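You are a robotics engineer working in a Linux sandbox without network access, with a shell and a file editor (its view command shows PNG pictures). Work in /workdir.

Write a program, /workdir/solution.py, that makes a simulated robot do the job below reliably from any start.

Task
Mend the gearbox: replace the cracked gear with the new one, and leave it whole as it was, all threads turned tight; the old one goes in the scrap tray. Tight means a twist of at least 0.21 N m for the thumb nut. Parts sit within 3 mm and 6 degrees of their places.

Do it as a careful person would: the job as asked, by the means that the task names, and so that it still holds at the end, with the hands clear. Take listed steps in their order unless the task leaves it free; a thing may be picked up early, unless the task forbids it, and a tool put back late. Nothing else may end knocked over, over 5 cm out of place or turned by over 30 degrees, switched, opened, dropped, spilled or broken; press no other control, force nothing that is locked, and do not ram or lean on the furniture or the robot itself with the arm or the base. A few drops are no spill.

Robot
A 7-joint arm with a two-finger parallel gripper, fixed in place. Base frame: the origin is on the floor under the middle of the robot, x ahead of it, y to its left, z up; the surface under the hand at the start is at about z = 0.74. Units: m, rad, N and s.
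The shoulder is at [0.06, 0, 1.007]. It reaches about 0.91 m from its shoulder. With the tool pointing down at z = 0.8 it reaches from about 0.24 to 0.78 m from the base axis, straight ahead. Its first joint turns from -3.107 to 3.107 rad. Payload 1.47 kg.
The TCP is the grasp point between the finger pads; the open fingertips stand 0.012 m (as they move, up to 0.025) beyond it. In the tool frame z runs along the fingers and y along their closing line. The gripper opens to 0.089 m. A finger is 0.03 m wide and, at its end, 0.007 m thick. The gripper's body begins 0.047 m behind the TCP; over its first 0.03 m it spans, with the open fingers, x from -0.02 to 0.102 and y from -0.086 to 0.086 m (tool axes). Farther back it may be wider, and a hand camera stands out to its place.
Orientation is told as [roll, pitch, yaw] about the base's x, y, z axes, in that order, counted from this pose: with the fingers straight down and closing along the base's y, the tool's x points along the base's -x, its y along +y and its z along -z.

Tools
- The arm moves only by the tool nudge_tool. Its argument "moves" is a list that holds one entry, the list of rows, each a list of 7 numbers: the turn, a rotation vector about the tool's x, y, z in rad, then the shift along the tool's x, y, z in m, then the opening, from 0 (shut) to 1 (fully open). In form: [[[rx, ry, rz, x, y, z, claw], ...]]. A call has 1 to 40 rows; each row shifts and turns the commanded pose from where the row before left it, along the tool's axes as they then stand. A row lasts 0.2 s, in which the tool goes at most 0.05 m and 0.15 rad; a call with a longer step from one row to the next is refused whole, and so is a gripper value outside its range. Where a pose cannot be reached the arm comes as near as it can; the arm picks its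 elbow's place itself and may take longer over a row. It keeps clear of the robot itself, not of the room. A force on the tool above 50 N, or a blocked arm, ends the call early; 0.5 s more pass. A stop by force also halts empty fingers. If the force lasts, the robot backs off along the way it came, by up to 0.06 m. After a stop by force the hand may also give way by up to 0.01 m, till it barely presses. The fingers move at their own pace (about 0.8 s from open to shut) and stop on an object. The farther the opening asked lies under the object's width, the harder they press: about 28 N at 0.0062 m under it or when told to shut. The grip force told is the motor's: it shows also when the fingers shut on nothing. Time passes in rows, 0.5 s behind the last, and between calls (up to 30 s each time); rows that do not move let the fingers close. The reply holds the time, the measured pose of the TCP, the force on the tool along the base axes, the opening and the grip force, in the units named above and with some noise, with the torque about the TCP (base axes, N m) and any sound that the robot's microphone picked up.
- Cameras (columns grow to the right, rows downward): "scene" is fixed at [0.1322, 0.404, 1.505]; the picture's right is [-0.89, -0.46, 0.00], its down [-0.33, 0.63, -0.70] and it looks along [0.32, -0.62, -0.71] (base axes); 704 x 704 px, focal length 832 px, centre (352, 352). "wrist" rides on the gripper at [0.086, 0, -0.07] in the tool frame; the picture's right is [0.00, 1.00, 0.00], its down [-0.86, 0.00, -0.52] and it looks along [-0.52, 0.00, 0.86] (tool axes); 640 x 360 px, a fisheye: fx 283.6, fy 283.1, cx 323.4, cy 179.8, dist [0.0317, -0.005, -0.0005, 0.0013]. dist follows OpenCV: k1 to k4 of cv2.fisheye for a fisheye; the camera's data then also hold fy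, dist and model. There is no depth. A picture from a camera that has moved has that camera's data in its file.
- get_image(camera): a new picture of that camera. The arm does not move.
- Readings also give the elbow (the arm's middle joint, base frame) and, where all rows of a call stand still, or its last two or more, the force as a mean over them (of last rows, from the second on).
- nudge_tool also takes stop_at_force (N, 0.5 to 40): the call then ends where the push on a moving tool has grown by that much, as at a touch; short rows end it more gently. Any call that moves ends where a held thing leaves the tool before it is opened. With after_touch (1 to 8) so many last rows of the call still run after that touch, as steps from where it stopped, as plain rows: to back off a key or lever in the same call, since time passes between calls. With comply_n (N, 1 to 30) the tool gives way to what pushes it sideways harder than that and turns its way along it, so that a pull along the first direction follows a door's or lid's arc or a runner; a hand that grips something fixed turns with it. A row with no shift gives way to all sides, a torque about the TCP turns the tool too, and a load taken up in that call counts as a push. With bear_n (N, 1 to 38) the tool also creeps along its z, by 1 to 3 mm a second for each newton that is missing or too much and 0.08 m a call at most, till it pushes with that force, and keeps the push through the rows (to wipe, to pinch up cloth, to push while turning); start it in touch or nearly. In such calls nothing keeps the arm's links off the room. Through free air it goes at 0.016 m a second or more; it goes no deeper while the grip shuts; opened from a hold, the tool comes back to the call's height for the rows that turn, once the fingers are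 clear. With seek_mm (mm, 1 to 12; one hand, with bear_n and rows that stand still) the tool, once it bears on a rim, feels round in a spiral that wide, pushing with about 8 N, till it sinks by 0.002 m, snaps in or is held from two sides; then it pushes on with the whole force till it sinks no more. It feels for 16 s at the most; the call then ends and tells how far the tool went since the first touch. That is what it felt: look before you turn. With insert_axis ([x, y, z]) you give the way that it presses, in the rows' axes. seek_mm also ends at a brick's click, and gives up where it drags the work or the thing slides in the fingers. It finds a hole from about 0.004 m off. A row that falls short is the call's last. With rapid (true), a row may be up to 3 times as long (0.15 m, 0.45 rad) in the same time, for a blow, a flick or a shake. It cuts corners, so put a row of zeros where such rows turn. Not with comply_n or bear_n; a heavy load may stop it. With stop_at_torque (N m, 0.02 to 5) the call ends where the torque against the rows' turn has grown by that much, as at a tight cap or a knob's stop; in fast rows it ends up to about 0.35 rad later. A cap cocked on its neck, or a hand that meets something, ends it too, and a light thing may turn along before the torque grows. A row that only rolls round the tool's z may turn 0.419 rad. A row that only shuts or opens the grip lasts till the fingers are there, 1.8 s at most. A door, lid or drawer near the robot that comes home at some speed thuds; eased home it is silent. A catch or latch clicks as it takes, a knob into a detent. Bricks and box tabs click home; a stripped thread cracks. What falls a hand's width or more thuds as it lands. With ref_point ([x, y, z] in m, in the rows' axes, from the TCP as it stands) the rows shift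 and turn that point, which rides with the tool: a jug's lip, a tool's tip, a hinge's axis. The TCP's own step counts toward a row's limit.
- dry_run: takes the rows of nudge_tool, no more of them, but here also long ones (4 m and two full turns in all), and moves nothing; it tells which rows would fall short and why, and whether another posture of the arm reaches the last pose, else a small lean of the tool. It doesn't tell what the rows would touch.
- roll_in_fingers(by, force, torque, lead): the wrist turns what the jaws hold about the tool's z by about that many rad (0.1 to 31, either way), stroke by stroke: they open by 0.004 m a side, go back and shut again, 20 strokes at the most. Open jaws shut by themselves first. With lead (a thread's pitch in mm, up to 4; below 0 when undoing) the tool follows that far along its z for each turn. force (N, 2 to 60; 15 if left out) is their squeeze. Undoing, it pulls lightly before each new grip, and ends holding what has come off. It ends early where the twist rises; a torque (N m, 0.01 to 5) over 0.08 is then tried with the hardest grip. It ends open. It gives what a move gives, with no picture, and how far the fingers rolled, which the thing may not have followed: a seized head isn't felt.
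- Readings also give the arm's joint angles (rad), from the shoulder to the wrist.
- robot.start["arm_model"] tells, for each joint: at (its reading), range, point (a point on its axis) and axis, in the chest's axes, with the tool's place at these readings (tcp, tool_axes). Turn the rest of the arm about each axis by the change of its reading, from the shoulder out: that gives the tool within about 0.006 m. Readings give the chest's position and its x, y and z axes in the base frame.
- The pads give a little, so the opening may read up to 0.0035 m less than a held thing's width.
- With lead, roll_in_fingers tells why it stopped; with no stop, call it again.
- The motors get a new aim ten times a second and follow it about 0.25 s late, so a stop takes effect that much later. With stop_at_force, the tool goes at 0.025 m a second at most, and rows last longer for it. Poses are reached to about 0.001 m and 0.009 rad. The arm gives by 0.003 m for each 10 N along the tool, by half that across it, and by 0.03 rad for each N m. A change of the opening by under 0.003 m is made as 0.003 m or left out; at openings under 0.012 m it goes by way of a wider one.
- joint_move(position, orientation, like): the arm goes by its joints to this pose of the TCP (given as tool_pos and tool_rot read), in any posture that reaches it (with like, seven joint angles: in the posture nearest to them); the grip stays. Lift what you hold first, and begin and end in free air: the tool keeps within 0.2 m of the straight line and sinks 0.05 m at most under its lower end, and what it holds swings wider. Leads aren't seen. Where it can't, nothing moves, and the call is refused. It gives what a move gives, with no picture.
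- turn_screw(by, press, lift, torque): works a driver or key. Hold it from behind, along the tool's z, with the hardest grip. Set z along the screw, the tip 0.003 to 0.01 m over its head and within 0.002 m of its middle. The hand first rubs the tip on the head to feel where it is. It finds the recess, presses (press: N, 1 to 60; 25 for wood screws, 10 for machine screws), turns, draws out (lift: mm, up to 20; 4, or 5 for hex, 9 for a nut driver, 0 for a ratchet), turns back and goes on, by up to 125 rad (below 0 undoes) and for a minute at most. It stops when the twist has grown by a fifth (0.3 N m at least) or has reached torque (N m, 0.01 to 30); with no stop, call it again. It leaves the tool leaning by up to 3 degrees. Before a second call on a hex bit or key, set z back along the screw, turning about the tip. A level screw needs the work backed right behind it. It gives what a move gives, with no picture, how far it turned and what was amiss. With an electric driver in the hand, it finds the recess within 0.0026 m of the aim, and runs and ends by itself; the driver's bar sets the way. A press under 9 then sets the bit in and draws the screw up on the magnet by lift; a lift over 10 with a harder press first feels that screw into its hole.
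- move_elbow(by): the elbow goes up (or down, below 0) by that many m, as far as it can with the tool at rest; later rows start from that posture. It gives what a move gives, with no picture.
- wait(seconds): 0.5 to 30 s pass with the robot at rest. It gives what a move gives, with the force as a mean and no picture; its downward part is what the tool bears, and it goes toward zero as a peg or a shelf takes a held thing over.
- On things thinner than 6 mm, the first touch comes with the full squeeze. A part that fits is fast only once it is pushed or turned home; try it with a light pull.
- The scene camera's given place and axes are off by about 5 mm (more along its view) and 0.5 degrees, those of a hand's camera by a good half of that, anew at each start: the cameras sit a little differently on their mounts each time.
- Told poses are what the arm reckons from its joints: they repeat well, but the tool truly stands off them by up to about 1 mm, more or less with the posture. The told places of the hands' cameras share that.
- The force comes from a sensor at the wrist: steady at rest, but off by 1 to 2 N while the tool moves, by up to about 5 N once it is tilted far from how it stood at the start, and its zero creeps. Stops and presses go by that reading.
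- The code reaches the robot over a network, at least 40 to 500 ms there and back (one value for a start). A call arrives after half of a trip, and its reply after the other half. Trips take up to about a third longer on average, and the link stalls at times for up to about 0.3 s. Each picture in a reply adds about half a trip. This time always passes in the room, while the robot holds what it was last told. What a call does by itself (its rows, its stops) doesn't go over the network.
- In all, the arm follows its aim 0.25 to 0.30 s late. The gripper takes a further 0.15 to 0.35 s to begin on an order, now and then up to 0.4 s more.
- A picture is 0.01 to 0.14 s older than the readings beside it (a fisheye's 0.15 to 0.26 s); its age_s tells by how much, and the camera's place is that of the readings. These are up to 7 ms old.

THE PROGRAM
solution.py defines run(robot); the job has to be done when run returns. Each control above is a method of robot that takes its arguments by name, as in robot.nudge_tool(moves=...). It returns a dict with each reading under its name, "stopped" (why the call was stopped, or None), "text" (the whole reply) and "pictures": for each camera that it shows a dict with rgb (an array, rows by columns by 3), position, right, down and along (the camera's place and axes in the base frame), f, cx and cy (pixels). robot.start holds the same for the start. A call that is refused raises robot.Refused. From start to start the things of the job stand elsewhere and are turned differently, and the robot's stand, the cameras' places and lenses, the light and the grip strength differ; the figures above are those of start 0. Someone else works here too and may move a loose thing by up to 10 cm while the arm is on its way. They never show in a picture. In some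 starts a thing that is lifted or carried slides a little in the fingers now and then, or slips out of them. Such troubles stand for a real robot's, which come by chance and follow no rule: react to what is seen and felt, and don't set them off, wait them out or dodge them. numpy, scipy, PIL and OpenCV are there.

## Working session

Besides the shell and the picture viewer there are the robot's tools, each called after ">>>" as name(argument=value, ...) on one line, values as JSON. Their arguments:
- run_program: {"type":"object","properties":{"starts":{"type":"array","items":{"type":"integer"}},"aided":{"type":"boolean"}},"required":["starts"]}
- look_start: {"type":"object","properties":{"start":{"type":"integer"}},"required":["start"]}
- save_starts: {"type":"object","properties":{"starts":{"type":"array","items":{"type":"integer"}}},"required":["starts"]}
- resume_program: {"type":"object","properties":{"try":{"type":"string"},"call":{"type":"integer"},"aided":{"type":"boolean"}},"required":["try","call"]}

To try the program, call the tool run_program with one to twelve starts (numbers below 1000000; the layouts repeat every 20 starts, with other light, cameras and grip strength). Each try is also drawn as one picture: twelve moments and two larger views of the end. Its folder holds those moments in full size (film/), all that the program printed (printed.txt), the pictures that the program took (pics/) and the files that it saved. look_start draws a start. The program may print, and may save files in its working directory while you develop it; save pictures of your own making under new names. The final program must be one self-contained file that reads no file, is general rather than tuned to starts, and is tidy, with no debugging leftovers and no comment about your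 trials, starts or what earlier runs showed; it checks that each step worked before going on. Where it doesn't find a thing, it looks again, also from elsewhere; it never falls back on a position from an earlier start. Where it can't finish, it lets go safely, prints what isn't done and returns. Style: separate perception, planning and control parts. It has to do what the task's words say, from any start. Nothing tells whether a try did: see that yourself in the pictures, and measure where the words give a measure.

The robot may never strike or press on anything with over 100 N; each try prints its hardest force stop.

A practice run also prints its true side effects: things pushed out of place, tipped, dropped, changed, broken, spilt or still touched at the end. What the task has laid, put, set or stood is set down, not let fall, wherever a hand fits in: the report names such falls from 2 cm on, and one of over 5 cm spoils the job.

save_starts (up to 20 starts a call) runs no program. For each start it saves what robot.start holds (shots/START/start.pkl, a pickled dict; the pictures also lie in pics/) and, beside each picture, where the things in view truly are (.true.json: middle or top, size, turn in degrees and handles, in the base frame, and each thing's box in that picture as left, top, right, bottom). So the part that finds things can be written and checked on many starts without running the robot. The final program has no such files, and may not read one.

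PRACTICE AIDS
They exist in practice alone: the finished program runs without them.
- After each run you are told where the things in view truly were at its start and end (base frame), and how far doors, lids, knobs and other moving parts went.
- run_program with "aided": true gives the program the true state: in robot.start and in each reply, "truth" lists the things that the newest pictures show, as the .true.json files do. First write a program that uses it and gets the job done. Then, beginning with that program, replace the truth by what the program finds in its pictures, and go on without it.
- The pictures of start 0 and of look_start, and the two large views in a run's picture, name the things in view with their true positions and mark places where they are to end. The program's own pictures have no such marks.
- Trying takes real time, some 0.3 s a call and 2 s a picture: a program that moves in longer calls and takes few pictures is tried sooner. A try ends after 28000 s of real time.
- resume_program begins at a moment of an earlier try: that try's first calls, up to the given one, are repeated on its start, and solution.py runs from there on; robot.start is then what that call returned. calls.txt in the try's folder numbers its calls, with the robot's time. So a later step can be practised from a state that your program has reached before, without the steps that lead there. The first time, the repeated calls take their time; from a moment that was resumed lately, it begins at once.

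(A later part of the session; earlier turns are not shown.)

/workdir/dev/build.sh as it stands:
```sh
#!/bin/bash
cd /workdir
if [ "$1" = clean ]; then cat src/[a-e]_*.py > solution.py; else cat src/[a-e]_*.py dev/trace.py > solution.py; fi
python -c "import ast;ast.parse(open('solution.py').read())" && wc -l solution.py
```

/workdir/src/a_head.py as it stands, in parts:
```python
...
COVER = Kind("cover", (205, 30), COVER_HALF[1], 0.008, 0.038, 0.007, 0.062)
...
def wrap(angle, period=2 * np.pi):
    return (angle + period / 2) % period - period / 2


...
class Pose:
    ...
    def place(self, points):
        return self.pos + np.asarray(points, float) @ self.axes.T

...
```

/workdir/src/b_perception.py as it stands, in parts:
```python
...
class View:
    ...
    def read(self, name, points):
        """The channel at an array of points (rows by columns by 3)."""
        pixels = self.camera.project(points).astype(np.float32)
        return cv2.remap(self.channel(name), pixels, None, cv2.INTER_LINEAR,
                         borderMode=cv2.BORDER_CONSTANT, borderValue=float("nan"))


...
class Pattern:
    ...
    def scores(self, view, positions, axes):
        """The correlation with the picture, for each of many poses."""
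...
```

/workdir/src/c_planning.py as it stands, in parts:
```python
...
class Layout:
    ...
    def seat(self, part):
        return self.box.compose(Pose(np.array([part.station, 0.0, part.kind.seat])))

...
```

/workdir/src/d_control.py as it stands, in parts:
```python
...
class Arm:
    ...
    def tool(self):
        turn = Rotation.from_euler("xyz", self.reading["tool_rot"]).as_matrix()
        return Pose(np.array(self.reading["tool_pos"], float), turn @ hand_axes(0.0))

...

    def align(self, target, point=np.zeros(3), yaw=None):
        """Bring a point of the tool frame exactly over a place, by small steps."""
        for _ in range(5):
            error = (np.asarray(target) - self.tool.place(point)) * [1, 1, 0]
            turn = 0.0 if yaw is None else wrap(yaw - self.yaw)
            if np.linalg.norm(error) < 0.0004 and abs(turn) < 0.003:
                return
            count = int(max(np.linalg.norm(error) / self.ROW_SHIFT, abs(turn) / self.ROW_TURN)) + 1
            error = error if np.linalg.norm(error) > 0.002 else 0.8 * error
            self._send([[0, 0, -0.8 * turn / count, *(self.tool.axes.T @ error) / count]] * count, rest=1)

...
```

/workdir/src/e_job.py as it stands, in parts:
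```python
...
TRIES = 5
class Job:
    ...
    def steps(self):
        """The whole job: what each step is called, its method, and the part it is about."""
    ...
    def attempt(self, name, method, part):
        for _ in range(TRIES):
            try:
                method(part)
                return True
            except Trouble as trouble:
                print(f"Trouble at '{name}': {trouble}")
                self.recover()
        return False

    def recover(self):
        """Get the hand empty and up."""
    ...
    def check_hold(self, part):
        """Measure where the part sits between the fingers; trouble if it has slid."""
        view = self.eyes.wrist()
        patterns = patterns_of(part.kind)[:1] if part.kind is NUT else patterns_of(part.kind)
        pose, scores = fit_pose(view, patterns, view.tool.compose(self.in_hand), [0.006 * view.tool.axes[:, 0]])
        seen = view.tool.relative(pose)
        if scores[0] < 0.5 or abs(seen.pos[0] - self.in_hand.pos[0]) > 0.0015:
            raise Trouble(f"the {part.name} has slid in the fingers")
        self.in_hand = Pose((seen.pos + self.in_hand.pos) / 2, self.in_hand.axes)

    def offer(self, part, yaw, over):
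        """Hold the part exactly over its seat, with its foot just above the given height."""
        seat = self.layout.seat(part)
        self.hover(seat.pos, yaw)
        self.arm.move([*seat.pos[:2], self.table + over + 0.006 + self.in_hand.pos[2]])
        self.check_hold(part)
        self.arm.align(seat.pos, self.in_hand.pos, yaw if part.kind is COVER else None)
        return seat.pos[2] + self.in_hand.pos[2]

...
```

```bash
cd /workdir && python - <<'EOF'
import re
def sub(f,a,b):
    s=open(f).read(); assert s.count(a)==1,(f,a,s.count(a)); open(f,'w').write(s.replace(a,b))
sub('src/d_control.py','''    def align(self, target, point=np.zeros(3), yaw=None):
        """Bring a point of the tool frame exactly over a place, by small steps."""
        for _ in range(5):
            error = (np.asarray(target) - self.tool.place(point)) * [1, 1, 0]
            turn = 0.0 if yaw is None else wrap(yaw - self.yaw)
            if np.linalg.norm(error) < 0.0004 and abs(turn) < 0.003:
                return
            count = int(max(np.linalg.norm(error) / self.ROW_SHIFT, abs(turn) / self.ROW_TURN)) + 1
            error = error if np.linalg.norm(error) > 0.002 else 0.8 * error
''','''    def align(self, target, point=np.zeros(3), yaw=None, within=0.0008):
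        """Bring a point of the tool frame exactly over a place, by small steps."""
        for _ in range(5):
            error = (np.asarray(target) - self.tool.place(point)) * [1, 1, 0]
            turn = 0.0 if yaw is None else wrap(yaw - self.yaw)
            if np.linalg.norm(error) < within and abs(turn) < 0.004:
                return
            count = int(max(np.linalg.norm(error) / self.ROW_SHIFT, abs(turn) / self.ROW_TURN)) + 1
            error = error if np.linalg.norm(error) > 0.003 else 0.55 * error
''')
sub('src/e_job.py','''        for _ in range(TRIES):
            try:
                method(part)
                return True
            except Trouble as trouble:
                print(f"Trouble at '{name}': {trouble}")
                self.recover()
        return False
''','''        tries = TRIES
        while tries > 0:
            try:
                method(part)
                return True
            except Trouble as trouble:
                print(f"Trouble at '{name}': {trouble}")
                tries -= 0.4 if isinstance(trouble, Slipped) else 1
                self.recover()
        return False
''')
sub('src/e_job.py','''        if scores[0] < 0.5 or abs(seen''','''        if max(scores[:1] + scores[2:5] * (part.kind is COVER)) < 0.5 or abs(seen''')
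sub('src/e_job.py','''        self.arm.align(seat.pos, self.in_hand.pos, yaw if part.kind is COVER else None)''','''        self.arm.align(seat.pos, self.in_hand.pos, yaw if part.kind is COVER else None, 0.0005)''')
EOF
dev/build.sh
```

```text
1331 solution.py
```

>>> run_program(starts=[1,2,3,4,6,7,8,9,10,11,12,13], aided=true)

```text
start 1: the program ran to its end; ended at 419 s after 235 calls; force stops 0; side effects: none; picture: runs/012_start1/film.png
truly, at the start (base frame, m): new gear middle [0.536, 0.359, 0.762], turned -106.0 degrees; blue gear middle [0.451, 0.296, 0.784], turned -45.0 degrees; green gear middle [0.481, 0.266, 0.789], turned -45.0 degrees; acrylic cover middle [0.451, 0.296, 0.806], turned -45.0 degrees; thumb nut middle [0.386, 0.361, 0.818], turned -45.0 degrees; thumb nut middle [0.516, 0.231, 0.818], turned -45.0 degrees; cracked gear middle [0.422, 0.325, 0.779], turned -45.0 degrees; scrap tray top [0.343, 0.436, 0.744], turned -147.0 degrees; scrap tray middle [0.343, 0.436, 0.755], turned -147.0 degrees
truly, at the end (base frame, m): new gear middle [0.536, 0.359, 0.762], turned -106.0 degrees; blue gear middle [0.451, 0.296, 0.784], turned -44.0 degrees; green gear middle [0.48, 0.266, 0.789], turned -46.0 degrees; acrylic cover middle [0.366, 0.206, 0.744], turned -45.0 degrees; thumb nut middle [0.195, 0.399, 0.749], turned -57.0 degrees; thumb nut middle [0.581, 0.105, 0.749], turned -149.0 degrees; cracked gear middle [0.421, 0.325, 0.779], turned -49.0 degrees; scrap tray top [0.343, 0.436, 0.744], turned -147.0 degrees; scrap tray middle [0.343, 0.436, 0.755], turned -147.0 degrees; gearbox leaflet middle [0.746, 0.398, 0.873], turned -48.0 degrees
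Trouble at 'take off the green gear': it slipped out of the fingers
Trouble at 'take off the blue gear': the blue gear sticks
Trouble at 'take off the blue gear': the blue gear sticks
Trouble at 'take off the blue gear': the blue gear sticks
Trouble at 'take off the blue gear': the blue gear sticks
Trouble at 'take off the blue gear': the blue gear sticks
Not done: take off the blue gear; put the cracked gear in the tray; fit the new gear; fit the blue gear; fit the green gear; fit the cover; screw on the nut at the green gear; screw on the nut at the new gear
clock 419.4 calls 235 pics 21

start 2: the program ran to its end; ended at 816 s after 448 calls; force stops 0; side effects: none; picture: runs/012_start2/film.png
truly, at the start (base frame, m): new gear middle [0.604, -0.066, 0.762], turned -50.0 degrees; blue gear middle [0.478, -0.16, 0.784], turned -90.0 degrees; green gear middle [0.478, -0.202, 0.789], turned -90.0 degrees; acrylic cover middle [0.478, -0.16, 0.806], turned -90.0 degrees; thumb nut middle [0.478, -0.068, 0.818], turned -90.0 degrees; thumb nut middle [0.478, -0.252, 0.818], turned -90.0 degrees; cracked gear middle [0.478, -0.118, 0.779], turned -90.0 degrees; scrap tray top [0.528, 0.1, 0.744], turned -90.0 degrees
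truly, at the end (base frame, m): new gear middle [0.478, -0.119, 0.779], turned -52.0 degrees; blue gear middle [0.478, -0.16, 0.784], turned -91.0 degrees; green gear middle [0.478, -0.202, 0.789], turned -141.0 degrees; acrylic cover middle [0.478, -0.161, 0.806], turned -90.0 degrees; thumb nut middle [0.478, -0.068, 0.818], turned 55.0 degrees; thumb nut middle [0.478, -0.252, 0.818], turned -58.0 degrees; cracked gear middle [0.527, 0.096, 0.766], turned -90.0 degrees; scrap tray top [0.528, 0.1, 0.744], turned -90.0 degrees; scrap tray middle [0.528, 0.1, 0.755], turned -90.0 degrees; gearbox leaflet middle [0.799, -0.063, 0.873], turned -97.0 degrees
Trouble at 'take off the blue gear': it slipped out of the fingers
Trouble at 'put the cracked gear in the tray': it slipped out of the fingers
Trouble at 'put the cracked gear in the tray': it slipped out of the fingers
The gearbox is mended.
clock 816.2 calls 448 pics 49

start 3: the program ran to its end; ended at 791 s after 428 calls; force stops 0; side effects: none; picture: runs/012_start3/film.png
truly, at the start (base frame, m): new gear middle [0.621, 0.149, 0.762], turned -47.0 degrees; blue gear middle [0.451, 0.296, 0.784], turned -45.0 degrees; green gear middle [0.481, 0.266, 0.789], turned -45.0 degrees; acrylic cover middle [0.451, 0.296, 0.806], turned -45.0 degrees; thumb nut middle [0.386, 0.361, 0.818], turned -45.0 degrees; thumb nut middle [0.516, 0.231, 0.818], turned -45.0 degrees; cracked gear middle [0.422, 0.325, 0.779], turned -45.0 degrees; scrap tray top [0.303, 0.515, 0.744], turned -45.0 degrees
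truly, at the end (base frame, m): new gear middle [0.421, 0.325, 0.779], turned -44.0 degrees; blue gear middle [0.451, 0.296, 0.784], turned -45.0 degrees; green gear middle [0.481, 0.266, 0.789], turned -45.0 degrees; acrylic cover middle [0.451, 0.296, 0.806], turned -45.0 degrees; thumb nut middle [0.386, 0.361, 0.818], turned -155.0 degrees; thumb nut middle [0.516, 0.231, 0.818], turned 175.0 degrees; cracked gear middle [0.306, 0.512, 0.766], turned -45.0 degrees; scrap tray top [0.303, 0.515, 0.744], turned -45.0 degrees; scrap tray middle [0.303, 0.515, 0.755], turned -45.0 degrees; gearbox leaflet middle [0.622, 0.587, 0.873], turned -40.0 degrees
The gearbox is mended.
clock 791.4 calls 428 pics 45

start 4: the program ran to its end; ended at 803 s after 416 calls; force stops 0; side effects: none; picture: runs/012_start4/film.png
truly, at the start (base frame, m): new gear middle [0.314, 0.303, 0.762], turned -79.0 degrees; blue gear middle [0.451, 0.366, 0.784], turned -45.0 degrees; green gear middle [0.481, 0.337, 0.789], turned -45.0 degrees; acrylic cover middle [0.451, 0.366, 0.806], turned -45.0 degrees; thumb nut middle [0.386, 0.431, 0.818], turned -45.0 degrees; thumb nut middle [0.516, 0.301, 0.818], turned -45.0 degrees; cracked gear middle [0.422, 0.396, 0.779], turned -45.0 degrees; scrap tray top [0.303, 0.586, 0.744], turned -45.0 degrees
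truly, at the end (base frame, m): new gear middle [0.422, 0.396, 0.779], turned -81.0 degrees; blue gear middle [0.451, 0.367, 0.784], turned -45.0 degrees; green gear middle [0.481, 0.337, 0.789], turned -45.0 degrees; acrylic cover middle [0.451, 0.366, 0.806], turned -45.0 degrees; thumb nut middle [0.386, 0.431, 0.818], turned -116.0 degrees; thumb nut middle [0.516, 0.301, 0.818], turned -141.0 degrees; cracked gear middle [0.304, 0.584, 0.766], turned -46.0 degrees; scrap tray top [0.303, 0.586, 0.744], turned -45.0 degrees; scrap tray middle [0.303, 0.586, 0.755], turned -45.0 degrees; gearbox leaflet middle [0.719, 0.464, 0.873], turned -52.0 degrees
The gearbox is mended.
clock 803.4 calls 416 pics 43

start 6: the program ran to its end; ended at 549 s after 263 calls; force stops 0; side effects: none; picture: runs/012_start6/film.png
truly, at the start (base frame, m): new gear middle [0.533, -0.319, 0.762], turned 27.0 degrees; blue gear middle [0.478, -0.16, 0.784], turned -90.0 degrees; green gear middle [0.478, -0.202, 0.789], turned -90.0 degrees; acrylic cover middle [0.478, -0.16, 0.806], turned -90.0 degrees; thumb nut middle [0.478, -0.068, 0.818], turned -90.0 degrees; thumb nut middle [0.478, -0.252, 0.818], turned -90.0 degrees; cracked gear middle [0.478, -0.118, 0.779], turned -90.0 degrees; scrap tray top [0.528, 0.1, 0.744], turned -90.0 degrees
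truly, at the end (base frame, m): new gear middle [0.533, -0.319, 0.762], turned 27.0 degrees; blue gear middle [0.477, -0.155, 0.82], turned 110.0 degrees; green gear middle [0.368, -0.324, 0.752], turned -90.0 degrees; acrylic cover middle [0.363, -0.145, 0.744], turned -90.0 degrees; thumb nut middle [0.402, 0.045, 0.749], turned -20.0 degrees; thumb nut middle [0.433, -0.38, 0.749], turned -119.0 degrees; cracked gear middle [0.478, -0.118, 0.779], turned -90.0 degrees; scrap tray top [0.528, 0.1, 0.744], turned -90.0 degrees; gearbox leaflet middle [0.743, -0.122, 0.873], turned -81.0 degrees; scrap tray middle [0.528, 0.1, 0.755], turned -90.0 degrees
Trouble at 'take off the blue gear': it slipped out of the fingers
Trouble at 'take off the blue gear': the blue gear is nowhere to be seen
Trouble at 'take off the blue gear': the blue gear is nowhere to be seen
Trouble at 'take off the blue gear': the blue gear is nowhere to be seen
Trouble at 'take off the blue gear': the blue gear is nowhere to be seen
Trouble at 'take off the blue gear': the blue gear is nowhere to be seen
Not done: take off the blue gear; put the cracked gear in the tray; fit the new gear; fit the blue gear; fit the green gear; fit the cover; screw on the nut at the green gear; screw on the nut at the new gear
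clock 549.2 calls 263 pics 46

start 7: the program ran to its end; ended at 431 s after 234 calls; force stops 0; side effects: none; picture: runs/012_start7/film.png
truly, at the start (base frame, m): new gear middle [0.514, -0.431, 0.762], turned -42.0 degrees; blue gear middle [0.478, -0.21, 0.784], turned -90.0 degrees; green gear middle [0.478, -0.252, 0.789], turned -90.0 degrees; acrylic cover middle [0.478, -0.21, 0.806], turned -90.0 degrees; thumb nut middle [0.478, -0.118, 0.818], turned -90.0 degrees; thumb nut middle [0.478, -0.302, 0.818], turned -90.0 degrees; cracked gear middle [0.478, -0.168, 0.779], turned -90.0 degrees; scrap tray top [0.528, 0.05, 0.744], turned -90.0 degrees; scrap tray middle [0.528, 0.05, 0.755], turned -90.0 degrees; gearbox leaflet middle [0.753, -0.142, 0.873], turned -88.0 degrees
truly, at the end (base frame, m): new gear middle [0.52, -0.429, 0.762], turned -44.0 degrees; blue gear middle [0.593, -0.165, 0.757], turned 165.0 degrees; green gear middle [0.368, -0.371, 0.752], turned -90.0 degrees; acrylic cover middle [0.363, -0.191, 0.744], turned -90.0 degrees; thumb nut middle [0.403, -0.001, 0.749], turned -28.0 degrees; thumb nut middle [0.429, -0.43, 0.749], turned 148.0 degrees; cracked gear middle [0.529, 0.028, 0.766], turned -90.0 degrees; scrap tray top [0.528, 0.05, 0.744], turned -90.0 degrees; gearbox leaflet middle [0.753, -0.142, 0.873], turned -88.0 degrees
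Trouble at 'fit the new gear': the arm did not get to [ 0.516 -0.426  0.894]: out of reach
Trouble in laying down the new gear: the arm did not get to [ 0.517 -0.425  0.894]: out of reach

    self.recover()
    ~~~~~~~~~~~~^^
  File "solution.py", line 1290, in g
    try: r=fn(*a,**k)
           ~~^^^^^^^^
  File "solution.py", line 853, in recover
    self.arm.rise_to(self.travel_height())
    ~~~~~~~~~~~~~~~~^^^^^^^^^^^^^^^^^^^^^^
  File "solution.py", line 727, in rise_to
    self.move([*self.tool.pos[:2], z], rest=0)
    ~~~~~~~~~^^^^^^^^^^^^^^^^^^^^^^^^^^^^^^^^^
  File "solution.py", line 723, in move
    raise Trouble(f"the arm did not get to {np.round(pos, 3)}: {stopped or 'out of reach'}")
<run_path>.Trouble: the arm did not get to [ 0.517 -0.424  0.866]: out of reach

clock 431.3 calls 234 pics 22

start 8: the program ran to its end; ended at 892 s after 400 calls; force stops 0; side effects: none; picture: runs/012_start8/film.png
truly, at the start (base frame, m): new gear middle [0.69, 0.236, 0.762], turned 59.0 degrees; blue gear middle [0.416, 0.331, 0.784], turned -45.0 degrees; green gear middle [0.445, 0.301, 0.789], turned -45.0 degrees; acrylic cover middle [0.416, 0.331, 0.806], turned -45.0 degrees; thumb nut middle [0.351, 0.396, 0.818], turned -45.0 degrees; thumb nut middle [0.481, 0.266, 0.818], turned -45.0 degrees; cracked gear middle [0.386, 0.361, 0.779], turned -45.0 degrees; scrap tray top [0.267, 0.55, 0.744], turned -45.0 degrees; scrap tray middle [0.267, 0.55, 0.755], turned -45.0 degrees
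truly, at the end (base frame, m): new gear middle [0.386, 0.361, 0.779], turned 59.0 degrees; blue gear middle [0.416, 0.331, 0.784], turned 0.0 degrees; green gear middle [0.445, 0.301, 0.789], turned -51.0 degrees; acrylic cover middle [0.416, 0.331, 0.806], turned -45.0 degrees; thumb nut middle [0.351, 0.396, 0.818], turned -29.0 degrees; thumb nut middle [0.481, 0.266, 0.818], turned 74.0 degrees; cracked gear middle [0.268, 0.549, 0.766], turned -45.0 degrees; scrap tray top [0.267, 0.55, 0.744], turned -45.0 degrees; scrap tray middle [0.267, 0.55, 0.755], turned -45.0 degrees; gearbox leaflet middle [0.586, 0.611, 0.873], turned -52.0 degrees
The gearbox is mended.
clock 891.5 calls 400 pics 43

start 9: the program ran to its end; ended at 895 s after 416 calls; force stops 0; side effects: none; picture: runs/012_start9/film.png
truly, at the start (base frame, m): new gear middle [0.475, 0.292, 0.762], turned 120.0 degrees; blue gear middle [0.557, 0.331, 0.784], turned -45.0 degrees; green gear middle [0.587, 0.302, 0.789], turned -45.0 degrees; acrylic cover middle [0.557, 0.331, 0.806], turned -45.0 degrees; thumb nut middle [0.492, 0.396, 0.818], turned -45.0 degrees; thumb nut middle [0.622, 0.266, 0.818], turned -45.0 degrees; cracked gear middle [0.528, 0.361, 0.779], turned -45.0 degrees; scrap tray top [0.409, 0.55, 0.744], turned -45.0 degrees
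truly, at the end (base frame, m): new gear middle [0.528, 0.36, 0.779], turned 120.0 degrees; blue gear middle [0.557, 0.331, 0.784], turned 165.0 degrees; green gear middle [0.587, 0.301, 0.789], turned -51.0 degrees; acrylic cover middle [0.558, 0.331, 0.806], turned -45.0 degrees; thumb nut middle [0.492, 0.396, 0.818], turned -25.0 degrees; thumb nut middle [0.622, 0.266, 0.818], turned -103.0 degrees; cracked gear middle [0.408, 0.548, 0.766], turned -45.0 degrees; scrap tray top [0.409, 0.55, 0.744], turned -45.0 degrees; scrap tray middle [0.409, 0.55, 0.755], turned -45.0 degrees; gearbox leaflet middle [0.682, 0.6, 0.873], turned -47.0 degrees
The gearbox is mended.
clock 894.9 calls 416 pics 43

start 10: the program ran to its end; ended at 1270 s after 650 calls; force stops 0; side effects: none; picture: runs/012_start10/film.png
truly, at the start (base frame, m): new gear middle [0.515, -0.297, 0.762], turned -71.0 degrees; blue gear middle [0.478, -0.01, 0.784], turned -90.0 degrees; green gear middle [0.478, -0.052, 0.789], turned -90.0 degrees; acrylic cover middle [0.478, -0.01, 0.806], turned -90.0 degrees; thumb nut middle [0.478, 0.082, 0.818], turned -90.0 degrees; thumb nut middle [0.478, -0.102, 0.818], turned -90.0 degrees; cracked gear middle [0.478, 0.032, 0.779], turned -90.0 degrees; scrap tray top [0.511, 0.174, 0.744], turned 147.0 degrees; scrap tray middle [0.511, 0.174, 0.755], turned 147.0 degrees; gearbox leaflet middle [0.728, 0.028, 0.873], turned -85.0 degrees
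truly, at the end (base frame, m): new gear middle [0.478, 0.032, 0.779], turned -71.0 degrees; blue gear middle [0.478, -0.01, 0.784], turned -100.0 degrees; green gear middle [0.478, -0.052, 0.789], turned 80.0 degrees; acrylic cover middle [0.478, -0.011, 0.806], turned -90.0 degrees; thumb nut middle [0.383, 0.246, 0.749], turned 108.0 degrees; thumb nut middle [0.478, -0.102, 0.818], turned -103.0 degrees; cracked gear middle [0.511, 0.176, 0.766], turned -90.0 degrees; scrap tray top [0.511, 0.174, 0.744], turned 147.0 degrees; scrap tray middle [0.511, 0.174, 0.755], turned 147.0 degrees
Trouble at 'take off the green gear': no bare spot was found for the green gear
Trouble in laying down the green gear: no bare spot was found for the green gear
Trouble at 'screw on the nut at the new gear': the nut at the new gear could not be pinned down
Trouble at 'screw on the nut at the new gear': the nut at the new gear could not be pinned down
Trouble at 'screw on the nut at the new gear': the nut at the new gear could not be pinned down
Trouble at 'screw on the nut at the new gear': the nut at the new gear could not be pinned down
Trouble at 'screw on the nut at the new gear': the nut at the new gear could not be pinned down
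Not done: screw on the nut at the new gear
clock 1270.1 calls 650 pics 100

start 11: the program ran to its end; ended at 809 s after 430 calls; force stops 0; side effects: none; picture: runs/012_start11/film.png
truly, at the start (base frame, m): new gear middle [0.632, 0.167, 0.762], turned 59.0 degrees; blue gear middle [0.486, 0.26, 0.784], turned -45.0 degrees; green gear middle [0.516, 0.231, 0.789], turned -45.0 degrees; acrylic cover middle [0.486, 0.26, 0.806], turned -45.0 degrees; thumb nut middle [0.421, 0.325, 0.818], turned -45.0 degrees; thumb nut middle [0.552, 0.195, 0.818], turned -45.0 degrees; cracked gear middle [0.457, 0.29, 0.779], turned -45.0 degrees; scrap tray top [0.338, 0.479, 0.744], turned -45.0 degrees; scrap tray middle [0.338, 0.479, 0.755], turned -45.0 degrees
truly, at the end (base frame, m): new gear middle [0.457, 0.29, 0.779], turned 58.0 degrees; blue gear middle [0.487, 0.26, 0.784], turned -45.0 degrees; green gear middle [0.516, 0.23, 0.789], turned -45.0 degrees; acrylic cover middle [0.487, 0.261, 0.806], turned -45.0 degrees; thumb nut middle [0.421, 0.325, 0.818], turned 99.0 degrees; thumb nut middle [0.552, 0.195, 0.818], turned 90.0 degrees; cracked gear middle [0.342, 0.478, 0.766], turned -45.0 degrees; scrap tray top [0.338, 0.479, 0.744], turned -45.0 degrees; scrap tray middle [0.338, 0.479, 0.755], turned -45.0 degrees; gearbox leaflet middle [0.661, 0.537, 0.873], turned -40.0 degrees
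The gearbox is mended.
clock 808.7 calls 430 pics 43

start 12: the program ran to its end; ended at 985 s after 430 calls; force stops 0; side effects: none; picture: runs/012_start12/film.png
truly, at the start (base frame, m): new gear middle [0.46, -0.262, 0.762], turned 134.0 degrees; blue gear middle [0.478, -0.11, 0.784], turned -90.0 degrees; green gear middle [0.478, -0.152, 0.789], turned -90.0 degrees; acrylic cover middle [0.478, -0.11, 0.806], turned -90.0 degrees; thumb nut middle [0.478, -0.018, 0.818], turned -90.0 degrees; thumb nut middle [0.478, -0.202, 0.818], turned -90.0 degrees; cracked gear middle [0.478, -0.068, 0.779], turned -90.0 degrees; scrap tray top [0.528, 0.15, 0.744], turned -90.0 degrees; scrap tray middle [0.528, 0.15, 0.755], turned -90.0 degrees
truly, at the end (base frame, m): new gear middle [0.478, -0.068, 0.779], turned 113.0 degrees; blue gear middle [0.478, -0.11, 0.784], turned -59.0 degrees; green gear middle [0.478, -0.152, 0.789], turned -90.0 degrees; acrylic cover middle [0.477, -0.11, 0.806], turned -90.0 degrees; thumb nut middle [0.478, -0.018, 0.818], turned 146.0 degrees; thumb nut middle [0.478, -0.202, 0.818], turned -42.0 degrees; cracked gear middle [0.529, 0.151, 0.766], turned -90.0 degrees; scrap tray top [0.528, 0.15, 0.744], turned -90.0 degrees; scrap tray middle [0.528, 0.15, 0.755], turned -90.0 degrees; gearbox leaflet middle [0.784, -0.199, 0.873], turned -99.0 degrees
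The gearbox is mended.
clock 984.4 calls 430 pics 44

start 13: the program ran to its end; ended at 862 s after 490 calls; force stops 0; side effects: none; picture: runs/012_start13/film.png
truly, at the start (base frame, m): new gear middle [0.403, -0.328, 0.762], turned -104.0 degrees; blue gear middle [0.478, -0.16, 0.784], turned -90.0 degrees; green gear middle [0.478, -0.202, 0.789], turned -90.0 degrees; acrylic cover middle [0.478, -0.16, 0.806], turned -90.0 degrees; thumb nut middle [0.478, -0.068, 0.818], turned -90.0 degrees; thumb nut middle [0.478, -0.252, 0.818], turned -90.0 degrees; cracked gear middle [0.478, -0.118, 0.779], turned -90.0 degrees; scrap tray top [0.528, 0.1, 0.744], turned -90.0 degrees; scrap tray middle [0.528, 0.1, 0.755], turned -90.0 degrees
truly, at the end (base frame, m): new gear middle [0.478, -0.118, 0.779], turned -107.0 degrees; blue gear middle [0.478, -0.16, 0.784], turned -95.0 degrees; green gear middle [0.478, -0.202, 0.789], turned -90.0 degrees; acrylic cover middle [0.479, -0.16, 0.806], turned -90.0 degrees; thumb nut middle [0.478, -0.068, 0.818], turned 116.0 degrees; thumb nut middle [0.478, -0.252, 0.818], turned -39.0 degrees; cracked gear middle [0.529, 0.101, 0.766], turned -90.0 degrees; scrap tray top [0.528, 0.1, 0.744], turned -90.0 degrees; scrap tray middle [0.528, 0.1, 0.755], turned -90.0 degrees; gearbox leaflet middle [0.76, -0.168, 0.873], turned -83.0 degrees
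Trouble at 'screw on the nut at the green gear': it slipped out of the fingers
Trouble at 'screw on the nut at the green gear': it slipped out of the fingers
Trouble at 'screw on the nut at the green gear': the nut at the green gear has slid in the fingers
Trouble at 'screw on the nut at the green gear': it slipped out of the fingers
The gearbox is mended.
clock 861.9 calls 490 pics 58
```

```bash
cd /workdir && for r in 012_start1 012_start2 012_start6 012_start13; do echo == $r; grep -n "left the tool" -B3 runs/$r/trace.txt | cut -c1-250; done
```

```text
== 012_start1
370-      > close_on(green gear)
371-        #168 6r {'stop_at_force': 6.0} t323 p[481.1, 265.4, 814.2] r[-0.007, -0.004, -0.789] F[-0.1, 0.0, 0.1] Tz-0.01 w0.0325 q7 -1.70  
372-        #169 1r  t324 p[481.3, 265.5, 814.2] r[-0.005, -0.003, -0.789] F[0.24, 0.41, -0.05] Tz-0.01 w0.0173 q7 -1.70  
373:      #170 7r {'stop_at_force': 10} t326 p[480.9, 265.8, 849.6] r[-0.007, -0.003, -0.789] F[-0.2, 0.1, 0.0] Tz-0.01 w0.0000 q7 -1.72 stopped in row 7: the held thing left the tool; the commanded pose is now the measured one 
== 012_start2
419-    > park(blue gear)
420-      #193 6r  t349 p[597.1, -174.2, 887.9] r[0.005, 0.0, -1.574] F[0.4, -0.6, -0.4] Tz0.01 w0.0172 q7 -2.27  
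421-      > set_down(blue gear, 0.7393)
422:        #194 19r {'stop_at_force': 5.0} t351 p[597.1, -174.9, 851.2] r[0.004, 0.0, -1.574] F[0.2, -0.6, -0.1] Tz0.01 w0.0000 q7 -2.30 stopped in row 8: the held thing left the tool; the commanded pose is now the measured one 
--
462-      #210 10r {'stop_at_force': 3.0} t377 p[527.6, 85.7, 800.0] r[-0.002, -0.003, -1.573] F[0.5, -0.9, 0.4] Tz0.01 w0.0172 q7 -1.90 stopped in row 6: the force on the tool changed by as much as was asked; the commanded pose now lies on the ro 
463-      #211 7r {'stop_at_force': 3.0} t378 p[527.8, 85.7, 800.0] r[-0.002, -0.003, -1.573] F[0.5, -0.7, 0.3] Tz0.0 w0.0172 q7 -1.90 stopped in row 3: the force on the tool changed by as much as was asked; the commanded pose now lies on the ro 
464-    < set_down False
465:    #212 5r  t380 p[527.2, 85.8, 894.0] r[0.0, -0.003, -1.573] F[0.5, -0.7, -0.2] Tz0.0 w0.0000 q7 -1.76 stopped in row 5: the held thing left the tool; the commanded pose is now the measured one 
--
488-        #223 6r {'stop_at_force': 6.0} t395 p[529.3, 87.9, 792.4] r[0.0, -0.004, 1.577] F[0.5, -0.7, 0.0] Tz0.01 w0.0328 q7 0.96  
489-        #224 1r  t396 p[529.2, 87.6, 791.3] r[0.0, -0.004, 1.575] F[0.3, -0.6, -0.2] Tz0.01 w0.0328 q7 0.96  
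490-        #225 1r  t397 p[529.2, 87.6, 791.3] r[0.0, -0.004, 1.575] F[0.35, -0.59, -0.12] Tz0.01 w0.0172 q7 0.96  
491:      #226 5r  t398 p[528.4, 88.2, 888.5] r[-0.004, -0.002, 1.576] F[0.1, -0.3, -0.2] Tz0.0 w0.0000 q7 1.02 stopped in row 5: the held thing left the tool; the commanded pose is now the measured one 
== 012_start6
387-      #173 9r {'stop_at_force': 10} t380 p[477.5, -159.7, 859.2] r[0.002, 0.0, -1.572] F[-0.4, 0.0, -0.3] Tz-0.01 w0.0172 q7 -1.94  
388-      #174 2r  t381 p[477.2, -159.6, 888.0] r[0.0, 0.0, -1.572] F[-0.5, 0.1, -0.3] Tz-0.01 w0.0172 q7 -1.94  
389-    > park(blue gear)
390:      #175 10r  t384 p[478.0, -159.7, 888.2] r[0.005, 0.002, 1.248] F[-0.5, 0.1, 0.0] Tz0.01 w0.0000 q7 1.53 stopped in row 10: the held thing left the tool; the commanded pose is now the measured one 
== 012_start13
644-          #309 6r {'stop_at_force': 6.0} t511 p[314.1, -315.1, 768.9] r[-0.003, 0.002, 2.88] F[0.0, 0.6, -0.1] Tz0.0 w0.0437 q7 -1.46  
645-          #310 1r  t512 p[314.1, -314.8, 767.7] r[-0.003, 0.002, 2.88] F[0.0, 0.6, -0.3] Tz0.0 w0.0437 q7 -1.47  
646-          #311 1r  t514 p[314.1, -314.8, 767.7] r[-0.002, 0.002, 2.88] F[-0.11, 0.53, -0.02] Tz0.0 w0.0290 q7 -1.47  
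647:        #312 5r  t515 p[313.6, -314.6, 856.8] r[0.0, 0.003, 2.88] F[0.0, 0.4, -0.6] Tz0.0 w0.0000 q7 -1.38 stopped in row 5: the held thing left the tool; the commanded pose is now the measured one 
--
677-        > close_on(nut at the green gear)
678-          #322 6r {'stop_at_force': 6.0} t527 p[271.3, -351.3, 767.7] r[-0.005, -0.005, -3.14] F[-0.1, 0.2, -0.1] Tz0.0 w0.0430 q7 -1.82  
679-          #323 1r  t529 p[271.1, -351.5, 767.5] r[-0.004, -0.005, -3.14] F[0.01, 0.34, -0.08] Tz0.0 w0.0297 q7 -1.83  
680:        #324 5r  t530 p[270.8, -351.0, 870.3] r[0.0, -0.002, -3.14] F[0.1, 0.2, -0.2] Tz0.01 w0.0000 q7 -1.72 stopped in row 5: the held thing left the tool; the commanded pose is now the measured one 
--
775-        > close_on(nut at the green gear)
776-          #369 6r {'stop_at_force': 6.0} t598 p[363.4, -239.8, 768.2] r[-0.002, -0.002, -0.002] F[-0.2, 0.1, -0.2] Tz0.01 w0.0441 q7 1.59  
777-          #370 1r  t600 p[363.6, -239.8, 768.2] r[-0.002, -0.002, -0.002] F[-0.1, 0.42, -0.13] Tz0.0 w0.0290 q7 1.59  
778:        #371 5r  t602 p[363.5, -240.4, 870.6] r[0.007, 0.002, -0.004] F[-0.1, 0.2, -0.2] Tz0.01 w0.0000 q7 1.66 stopped in row 5: the held thing left the tool; the commanded pose is now the measured one ['heard: thud']
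```

```bash
cd /workdir && grep -n "out of reach" -B14 runs/012_start7/trace.txt | head -60 | cut -c1-330
```

```text
447-      #211 3r  t403 p[528.9, 27.7, 866.5] r[0.002, 0.0, 1.567] F[0.2, -0.4, 0.7] Tz0.01 w0.0324 q7 0.77  
448-    #212 5r  t405 p[528.9, 28.3, 930.2] r[0.0, 0.0, 1.569] F[-0.1, -0.4, 0.7] Tz0.0 w0.0324 q7 0.77  
449-    > sight(scrap tray)
450-      #213 PIC 19 wrist
451-      . fit_pose(P([529.3, 28.9, 739.7] 1.578 t0.0), [[0.005, 0.0, 0.0], [0.0, 0.005, 0.0]], [[0.0, 0.0, 0.15]]) -> [P([526.6, 35.3, 739.7] 1.567 t0.0), [0.5543]]
452-      > spot(View, scrap tray, [0.5293, 0.0289, 0.7397], 0.1600)
453-        . fit_pose(P([529.3, 52.9, 739.7] 1.571 t0.0), [[0.008, 0.0, 0.0], [0.0, 0.008, 0.0]], [[0.0, 0.0, 0.15]]) -> [P([528.6, 48.4, 739.7] 1.567 t0.0), [0.8709]]
454-      < spot P([528.6, 48.4, 739.7] 1.567 t0.0)
455-    < sight False
456-< attempt True
457-> attempt(fit the new gear, method, new gear)
458-  > fit_gear(new gear)
459-    > pick_up(new gear)
460-      #214 1r  t406 p[528.8, 28.3, 929.9] r[0.002, 0.0, 1.567] F[-0.09, -0.47, 0.62] Tz0.0 w0.0324 q7 0.77  
461:      #215 18r  t410 p[516.3, -419.5, 868.1] r[-0.008, 0.002, 1.578] F[-0.6, -0.6, 1.1] Tz0.01 w0.0324 q7 0.23  ['out of reach, approached as far as the arm can: row 17 (row 17: joint 1 at its end (1 is at the shoulder); short by 0.012 m and 0.0 rad)']
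462-      > sight(new gear)
463-        #216 PIC 20 wrist
464-        . fit_pose(P([514.7, -430.1, 739.7] 0.000 t0.0), [[0.005, 0.0, 0.0], [0.0, 0.005, 0.0]], []) -> [P([514.1, -430.5, 739.7] 0.000 t0.0), [0.9108, 0.9747]]
465-      < sight True
466-      > come_over(new gear, 0.0000)
467-        #217 11r {'stop_at_force': 6.0} t414 p[517.4, -418.8, 815.9] r[-0.008, 0.002, 1.578] F[-0.1, -0.4, 0.9] Tz0.01 w0.0324 q7 0.22  
468:        #218 2r  t414 p[516.7, -423.1, 816.7] r[-0.008, 0.003, 1.578] F[-0.1, -0.3, 0.7] Tz0.01 w0.0324 q7 0.20  ['out of reach, approached as far as the arm can: row 1 (row 1: joint 1 at its end (1 is at the shoulder); short by 0.008 m and 0.0 rad)']
469:        #219 2r  t415 p[516.6, -423.0, 816.6] r[-0.008, 0.003, 1.578] F[-0.2, -0.2, 0.6] Tz0.01 w0.0324 q7 0.20  ['out of reach, approached as far as the arm can: row 1 (row 1: joint 1 at its end (1 is at the shoulder); short by 0.008 m and 0.0 rad)']
470:        #220 2r  t416 p[516.6, -423.0, 816.5] r[-0.008, 0.003, 1.578] F[-0.2, -0.2, 0.6] Tz0.01 w0.0324 q7 0.20  ['out of reach, approached as far as the arm can: row 1 (row 1: joint 1 at its end (1 is at the shoulder); short by 0.008 m and 0.0 rad)']
471:        #221 2r  t417 p[516.0, -424.1, 816.4] r[-0.009, 0.003, 1.585] F[-0.1, -0.5, 0.8] Tz0.02 w0.0324 q7 0.19  ['out of reach, approached as far as the arm can: row 1 (row 1: joint 1 at its end (1 is at the shoulder); short by 0.008 m and 0.0 rad)']
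472:        #222 2r  t418 p[515.9, -424.0, 816.4] r[-0.009, 0.003, 1.585] F[0.0, -0.5, 0.8] Tz0.01 w0.0324 q7 0.19  ['out of reach, approached as far as the arm can: row 1 (row 1: joint 1 at its end (1 is at the shoulder); short by 0.006 m and 0.0 rad)']
473-      > sight(new gear)
474-        #223 PIC 21 wrist
475-        . fit_pose(P([514.1, -430.5, 739.7] 0.000 t0.0), [[0.005, 0.0, 0.0], [0.0, 0.005, 0.0]], []) -> [P([513.7, -430.8, 739.7] 0.000 t0.0), [0.8462, 0.9819]]
476-      < sight True
477:      #224 2r  t419 p[516.0, -424.1, 816.5] r[-0.009, 0.003, 1.585] F[0.1, -0.4, 0.7] Tz0.01 w0.0324 q7 0.19  ['out of reach, approached as far as the arm can: row 1 (row 1: joint 1 at its end (1 is at the shoulder); short by 0.007 m and 0.0 rad)']
478:      #225 2r  t420 p[515.9, -424.9, 816.9] r[-0.005, 0.012, 1.585] F[0.1, -0.4, 1.0] Tz0.01 w0.0324 q7 0.19  ['out of reach, approached as far as the arm can: row 1 (row 1: joint 1 at its end (1 is at the shoulder); short by 0.007 m and 0.0 rad)']
479:      #226 2r  t421 p[516.0, -424.8, 816.7] r[-0.005, 0.01, 1.585] F[0.1, -0.5, 0.9] Tz0.01 w0.0324 q7 0.19  ['out of reach, approached as far as the arm can: row 1 (row 1: joint 1 at its end (1 is at the shoulder); short by 0.006 m and 0.0 rad)']
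480:      #227 2r  t422 p[515.4, -425.5, 816.5] r[-0.005, 0.01, 1.585] F[0.0, -0.4, 0.9] Tz0.01 w0.0324 q7 0.19  ['out of reach, approached as far as the arm can: row 1 (row 1: joint 1 at its end (1 is at the shoulder); short by 0.006 m and 0.0 rad)']
481:      #228 2r  t423 p[515.5, -425.4, 816.5] r[-0.005, 0.01, 1.585] F[0.1, -0.5, 1.0] Tz0.01 w0.0324 q7 0.19  ['out of reach, approached as far as the arm can: row 1 (row 1: joint 1 at its end (1 is at the shoulder); short by 0.005 m and 0.0 rad)']
482-      > close_on(new gear)
483-        #229 7r {'stop_at_force': 6.0} t425 p[516.0, -425.6, 792.3] r[-0.005, 0.01, 1.585] F[-0.1, -0.6, 1.1] Tz0.01 w0.0324 q7 0.19  
484-        #230 1r  t427 p[516.0, -425.7, 792.3] r[-0.005, 0.012, 1.587] F[-0.07, -0.6, 1.08] Tz0.01 w0.0180 q7 0.19  
485:      #231 5r  t428 p[516.6, -425.1, 813.8] r[-0.005, 0.011, 1.593] F[-0.3, -0.4, 0.6] Tz0.01 w0.0180 q7 0.19  ['out of reach, approached as far as the arm can: row 2 (row 2: joint 1 at its end (1 is at the shoulder); short by 0.017 m and 0.0 rad)']
486:      !! Trouble('the arm did not get to [ 0.516 -0.426  0.894]: out of reach')
487:    !! Trouble('the arm did not get to [ 0.516 -0.426  0.894]: out of reach')
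488-  > recover()
489-    > park(new gear)
490-      . choose_spot(new gear) -> P([577.8, -85.1, 739.7] 1.571 t0.0)
491:      #232 4r  t429 p[517.4, -424.0, 825.5] r[-0.005, 0.011, 1.593] F[0.0, -0.6, 0.5] Tz0.01 w0.0180 q7 0.19  ['out of reach, approached as far as the arm can: row 1 (row 1: joint 1 at its end (1 is at the shoulder); short by 0.004 m and 0.0 rad)']
492:      !! Trouble('the arm did not get to [ 0.517 -0.425  0.894]: out of reach')
493-    #233 1r  t430 p[517.4, -424.0, 825.5] r[-0.007, 0.01, 1.593] F[0.0, -0.7, 0.71] Tz0.01 w0.0436 q7 0.19  
494:    #234 3r  t431 p[517.6, -422.9, 833.7] r[-0.005, 0.01, 1.594] F[0.0, -0.5, 0.6] Tz0.01 w0.0440 q7 0.20  ['out of reach, approached as far as the arm can: row 1 (row 1: joint 1 at its end (1 is at the shoulder); short by 0.005 m and 0.0 rad)']
495:    !! Trouble('the arm did not get to [ 0.517 -0.424  0.866]: out of reach')
496:  !! Trouble('the arm did not get to [ 0.517 -0.424  0.866]: out of reach')
--
503-           ~~^^^^^^^^
504-  File "solution.py", line 1145, in fit_gear
505-    self.take_off(gear) if gear.mounted else self.pick_up(gear)
506-                                             ~~~~~~~~~~~~^^^^^^
507-  File "solution.py", line 1290, in g
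508-    try: r=fn(*a,**k)
509-           ~~^^^^^^^^
510-  File "solution.py", line 1035, in pick_up
511-    arm.rise_to(self.travel_height())
```

```bash
cd /workdir && head -5 runs/012_start7/calls.txt | cut -c1-300; grep -n "park(green gear)" -A16 runs/012_start10/trace.txt | head -30 | cut -c1-220;  grep -n "pick_up(nut at the new gear)" -A26 runs/012_start10/trace.txt | head -30 | cut -c1-220
```

```text
1 0.1 s get_image
2 3.0 s nudge_tool
3 3.2 s get_image
4 4.8 s nudge_tool
5 6.8 s nudge_tool
379:    > park(green gear)
380-      #178 8r  t364 p[361.9, -190.0, 877.4] r[-0.002, 0.002, -1.576] F[-0.2, -0.5, -0.3] Tz-0.01 w0.0173 q7 -1.73  
381-      > set_down(green gear, 0.7395)
382-        #179 18r {'stop_at_force': 5.0} t368 p[362.2, -190.2, 787.4] r[0.0, 0.002, -1.576] F[-0.3, -0.5, -0.4] Tz0.0 w0.0173 q7 -1.93  
383-        #180 10r {'stop_at_force': 3.0} t370 p[362.9, -189.9, 783.0] r[0.0, 0.002, -1.574] F[0.1, -0.5, 0.1] Tz-0.01 w0.0173 q7 -1.92 stopped in row 4: the force on the tool changed by as much as was asked; the comma
384-        #181 8r {'stop_at_force': 3.0} t371 p[363.0, -190.3, 782.9] r[0.0, 0.002, -1.576] F[0.1, -0.3, 0.0] Tz-0.01 w0.0173 q7 -1.92 stopped in row 2: the force on the tool changed by as much as was asked; the comman
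385-      < set_down False
386-      . choose_spot(green gear) -> P([577.5, -170.3, 739.5] 1.570 t0.0)
387-      #182 5r  t373 p[361.6, -190.5, 878.5] r[0.002, 0.0, -1.576] F[-0.2, -0.5, -0.5] Tz-0.01 w0.0173 q7 -1.75  
388-      #183 8r  t376 p[362.1, -190.0, 878.0] r[0.0, 0.004, 1.751] F[-0.3, -0.7, -0.1] Tz0.0 w0.0173 q7 0.97  
389-      #184 11r  t379 p[579.0, -170.0, 877.9] r[0.002, -0.003, 0.783] F[-0.2, -0.6, -0.2] Tz0.0 w0.0173 q7 1.92  
390-      > set_down(green gear, 0.7395)
391-        #185 18r {'stop_at_force': 5.0} t384 p[578.7, -169.7, 787.9] r[0.002, -0.003, 0.783] F[0.0, -0.5, -0.2] Tz-0.01 w0.0173 q7 1.86  
392-        #186 10r {'stop_at_force': 3.0} t386 p[578.7, -169.6, 782.1] r[0.002, -0.003, 0.783] F[-0.6, -0.7, 0.4] Tz0.0 w0.0173 q7 1.86 stopped in row 5: the force on the tool changed by as much as was asked; the comma
393-        #187 8r {'stop_at_force': 3.0} t387 p[579.0, -169.6, 782.1] r[0.002, -0.004, 0.785] F[-0.5, -0.4, 0.5] Tz0.01 w0.0173 q7 1.86 stopped in row 3: the force on the tool changed by as much as was asked; the comma
394-      < set_down False
395-      . choose_spot(green gear) -> P([372.5, -285.3, 739.5] 1.570 t0.0)
--
415:    > park(green gear)
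416-      . choose_spot(green gear) -> P([612.5, -260.3, 739.5] 1.570 t0.0)
417-      #199 5r  t415 p[301.4, -246.7, 878.2] r[0.0, 0.005, 2.882] F[-0.3, -0.8, -0.4] Tz-0.01 w0.0173 q7 -0.33  
418-      #200 16r  t419 p[612.6, -259.0, 877.0] r[0.0, 0.0, 1.314] F[-0.2, -0.5, -0.2] Tz-0.01 w0.0173 q7 1.20  
419-      > set_down(green gear, 0.7395)
420-        #201 18r {'stop_at_force': 5.0} t424 p[612.5, -259.4, 788.9] r[0.0, 0.0, 1.314] F[-0.5, -0.4, -0.5] Tz0.0 w0.0173 q7 1.16  
421-        #202 11r {'stop_at_force': 3.0} t425 p[612.2, -259.7, 785.2] r[0.001, 0.0, 1.314] F[-0.4, -0.5, 0.3] Tz0.0 w0.0173 q7 1.16 stopped in row 4: the force on the tool changed by as much as was asked; the commande
422-        #203 9r {'stop_at_force': 3.0} t427 p[612.5, -259.8, 785.2] r[0.0, 0.0, 1.314] F[-0.5, -0.4, 0.4] Tz-0.02 w0.0173 q7 1.16 stopped in row 3: the force on the tool changed by as much as was asked; the commanded
423-      < set_down False
424-      . choose_spot(green gear) -> P([312.5, -365.3, 739.5] 1.570 t0.0)
425-      #204 5r  t429 p[612.6, -259.3, 878.1] r[0.0, 0.0, 1.314] F[0.0, -0.7, -0.1] Tz-0.01 w0.0173 q7 1.20  
426-      #205 14r  t433 p[312.8, -364.7, 878.0] r[-0.002, 0.0, 2.616] F[-0.2, -0.5, -0.2] Tz-0.01 w0.0173 q7 -0.46  
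790:      > pick_up(nut at the new gear)
791-        #402 1r  t844 p[477.1, -101.8, 865.9] r[0.0, -0.002, -3.074] F[0.05, -1.3, -0.19] Tz-0.01 w0.0449 q7 -0.31  
792-        #403 14r  t848 p[383.1, 245.4, 866.0] r[-0.002, 0.0, 2.354] F[0.2, -1.2, -0.4] Tz-0.02 w0.0449 q7 1.40  
793-        > sight(nut at the new gear)
794-          #404 PIC 40 wrist
795-          . fit_pose(P([382.5, 245.2, 739.5] -0.663 t0.0), [[0.005, 0.0, 0.0], [0.0, 0.005, 0.0]], []) -> [P([382.5, 245.0, 739.5] -0.663 t0.0), [0.6759, 0.2645]]
796-          > spot(View, nut at the new gear, [0.3825, 0.2452, 0.7395], 0.1600)
797-          > search(nut at the new gear, [0.3825, 0.2452, 0.7395])
798-            > overview([0.3825, 0.2452], 5.3918)
799-              #405 4r  t851 p[382.5, 245.0, 939.3] r[-0.002, 0.0, 2.354] F[0.2, -1.0, -0.2] Tz-0.02 w0.0449 q7 1.36  
800-              #406 5r  t852 p[382.7, 244.6, 1049.1] r[-0.002, -0.002, 2.354] F[0.1, -1.1, -0.7] Tz-0.03 w0.0449 q7 1.34  
801-              #407 7r  t855 p[382.4, 245.5, 1049.2] r[-0.002, -0.002, -1.211] F[-0.1, -1.4, -0.3] Tz-0.02 w0.0449 q7 -1.31  
802-              #408 4r  t857 p[344.4, 293.1, 1049.5] r[0.002, 0.0, -0.899] F[0.3, -1.1, -0.2] Tz-0.01 w0.0449 q7 -1.48  
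803-              #409 PIC 41 wrist
804-            < overview View
805-            > spot(View, nut at the new gear, [0.3825, 0.2452, 0.7395], 0.4500)
806-              . fit_pose(P([382.5, 245.2, 739.5] 0.000 t0.0), [[0.008, 0.0, 0.0], [0.0, 0.008, 0.0]], []) -> [P([381.8, 245.0, 739.5] 0.000 t0.0), [0.9402, 0.9244]]
807-              . fit_pose(P([728.5, -164.8, 739.5] 0.000 t0.0), [[0.008, 0.0, 0.0], [0.0, 0.008, 0.0]], []) -> [P([719.7, -167.3, 739.5] 0.000 t0.0), [0.3644, 0.2056]]
808-            < spot P([381.8, 245.0, 739.5] 0.000 t0.0)
809-          < search P([381.8, 245.0, 739.5] 0.000 t0.0)
810-        < sight False
811-        #410 6r  t860 p[344.8, 293.4, 1049.8] r[0.0, 0.005, -3.068] F[-0.1, -1.2, -0.3] Tz-0.02 w0.0449 q7 0.64  
812-        #411 9r  t862 p[381.6, 245.4, 866.3] r[0.005, -0.003, 2.358] F[0.1, -1.3, 0.2] Tz-0.03 w0.0449 q7 1.40  
813-        > sight(nut at the new gear)
814-          #412 PIC 42 wrist
815-          . fit_pose(P([381.8, 245.0, 739.5] 0.000 t0.0), [[0.005, 0.0, 0.0], [0.0, 0.005, 0.0]], []) -> [P([382.1, 245.7, 739.5] 0.000 t0.0), [0.3736, 0.2093]]
816-          > spot(View, nut at the new gear, [0.3818, 0.245, 0.7395], 0.1600)
--
918:      > pick_up(nut at the new gear)
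919-        #451 1r  t928 p[343.9, 291.8, 1049.2] r[-0.002, 0.0, -0.896] F[0.03, -1.1, 0.01] Tz0.0 w0.0449 q7 -1.48  
```

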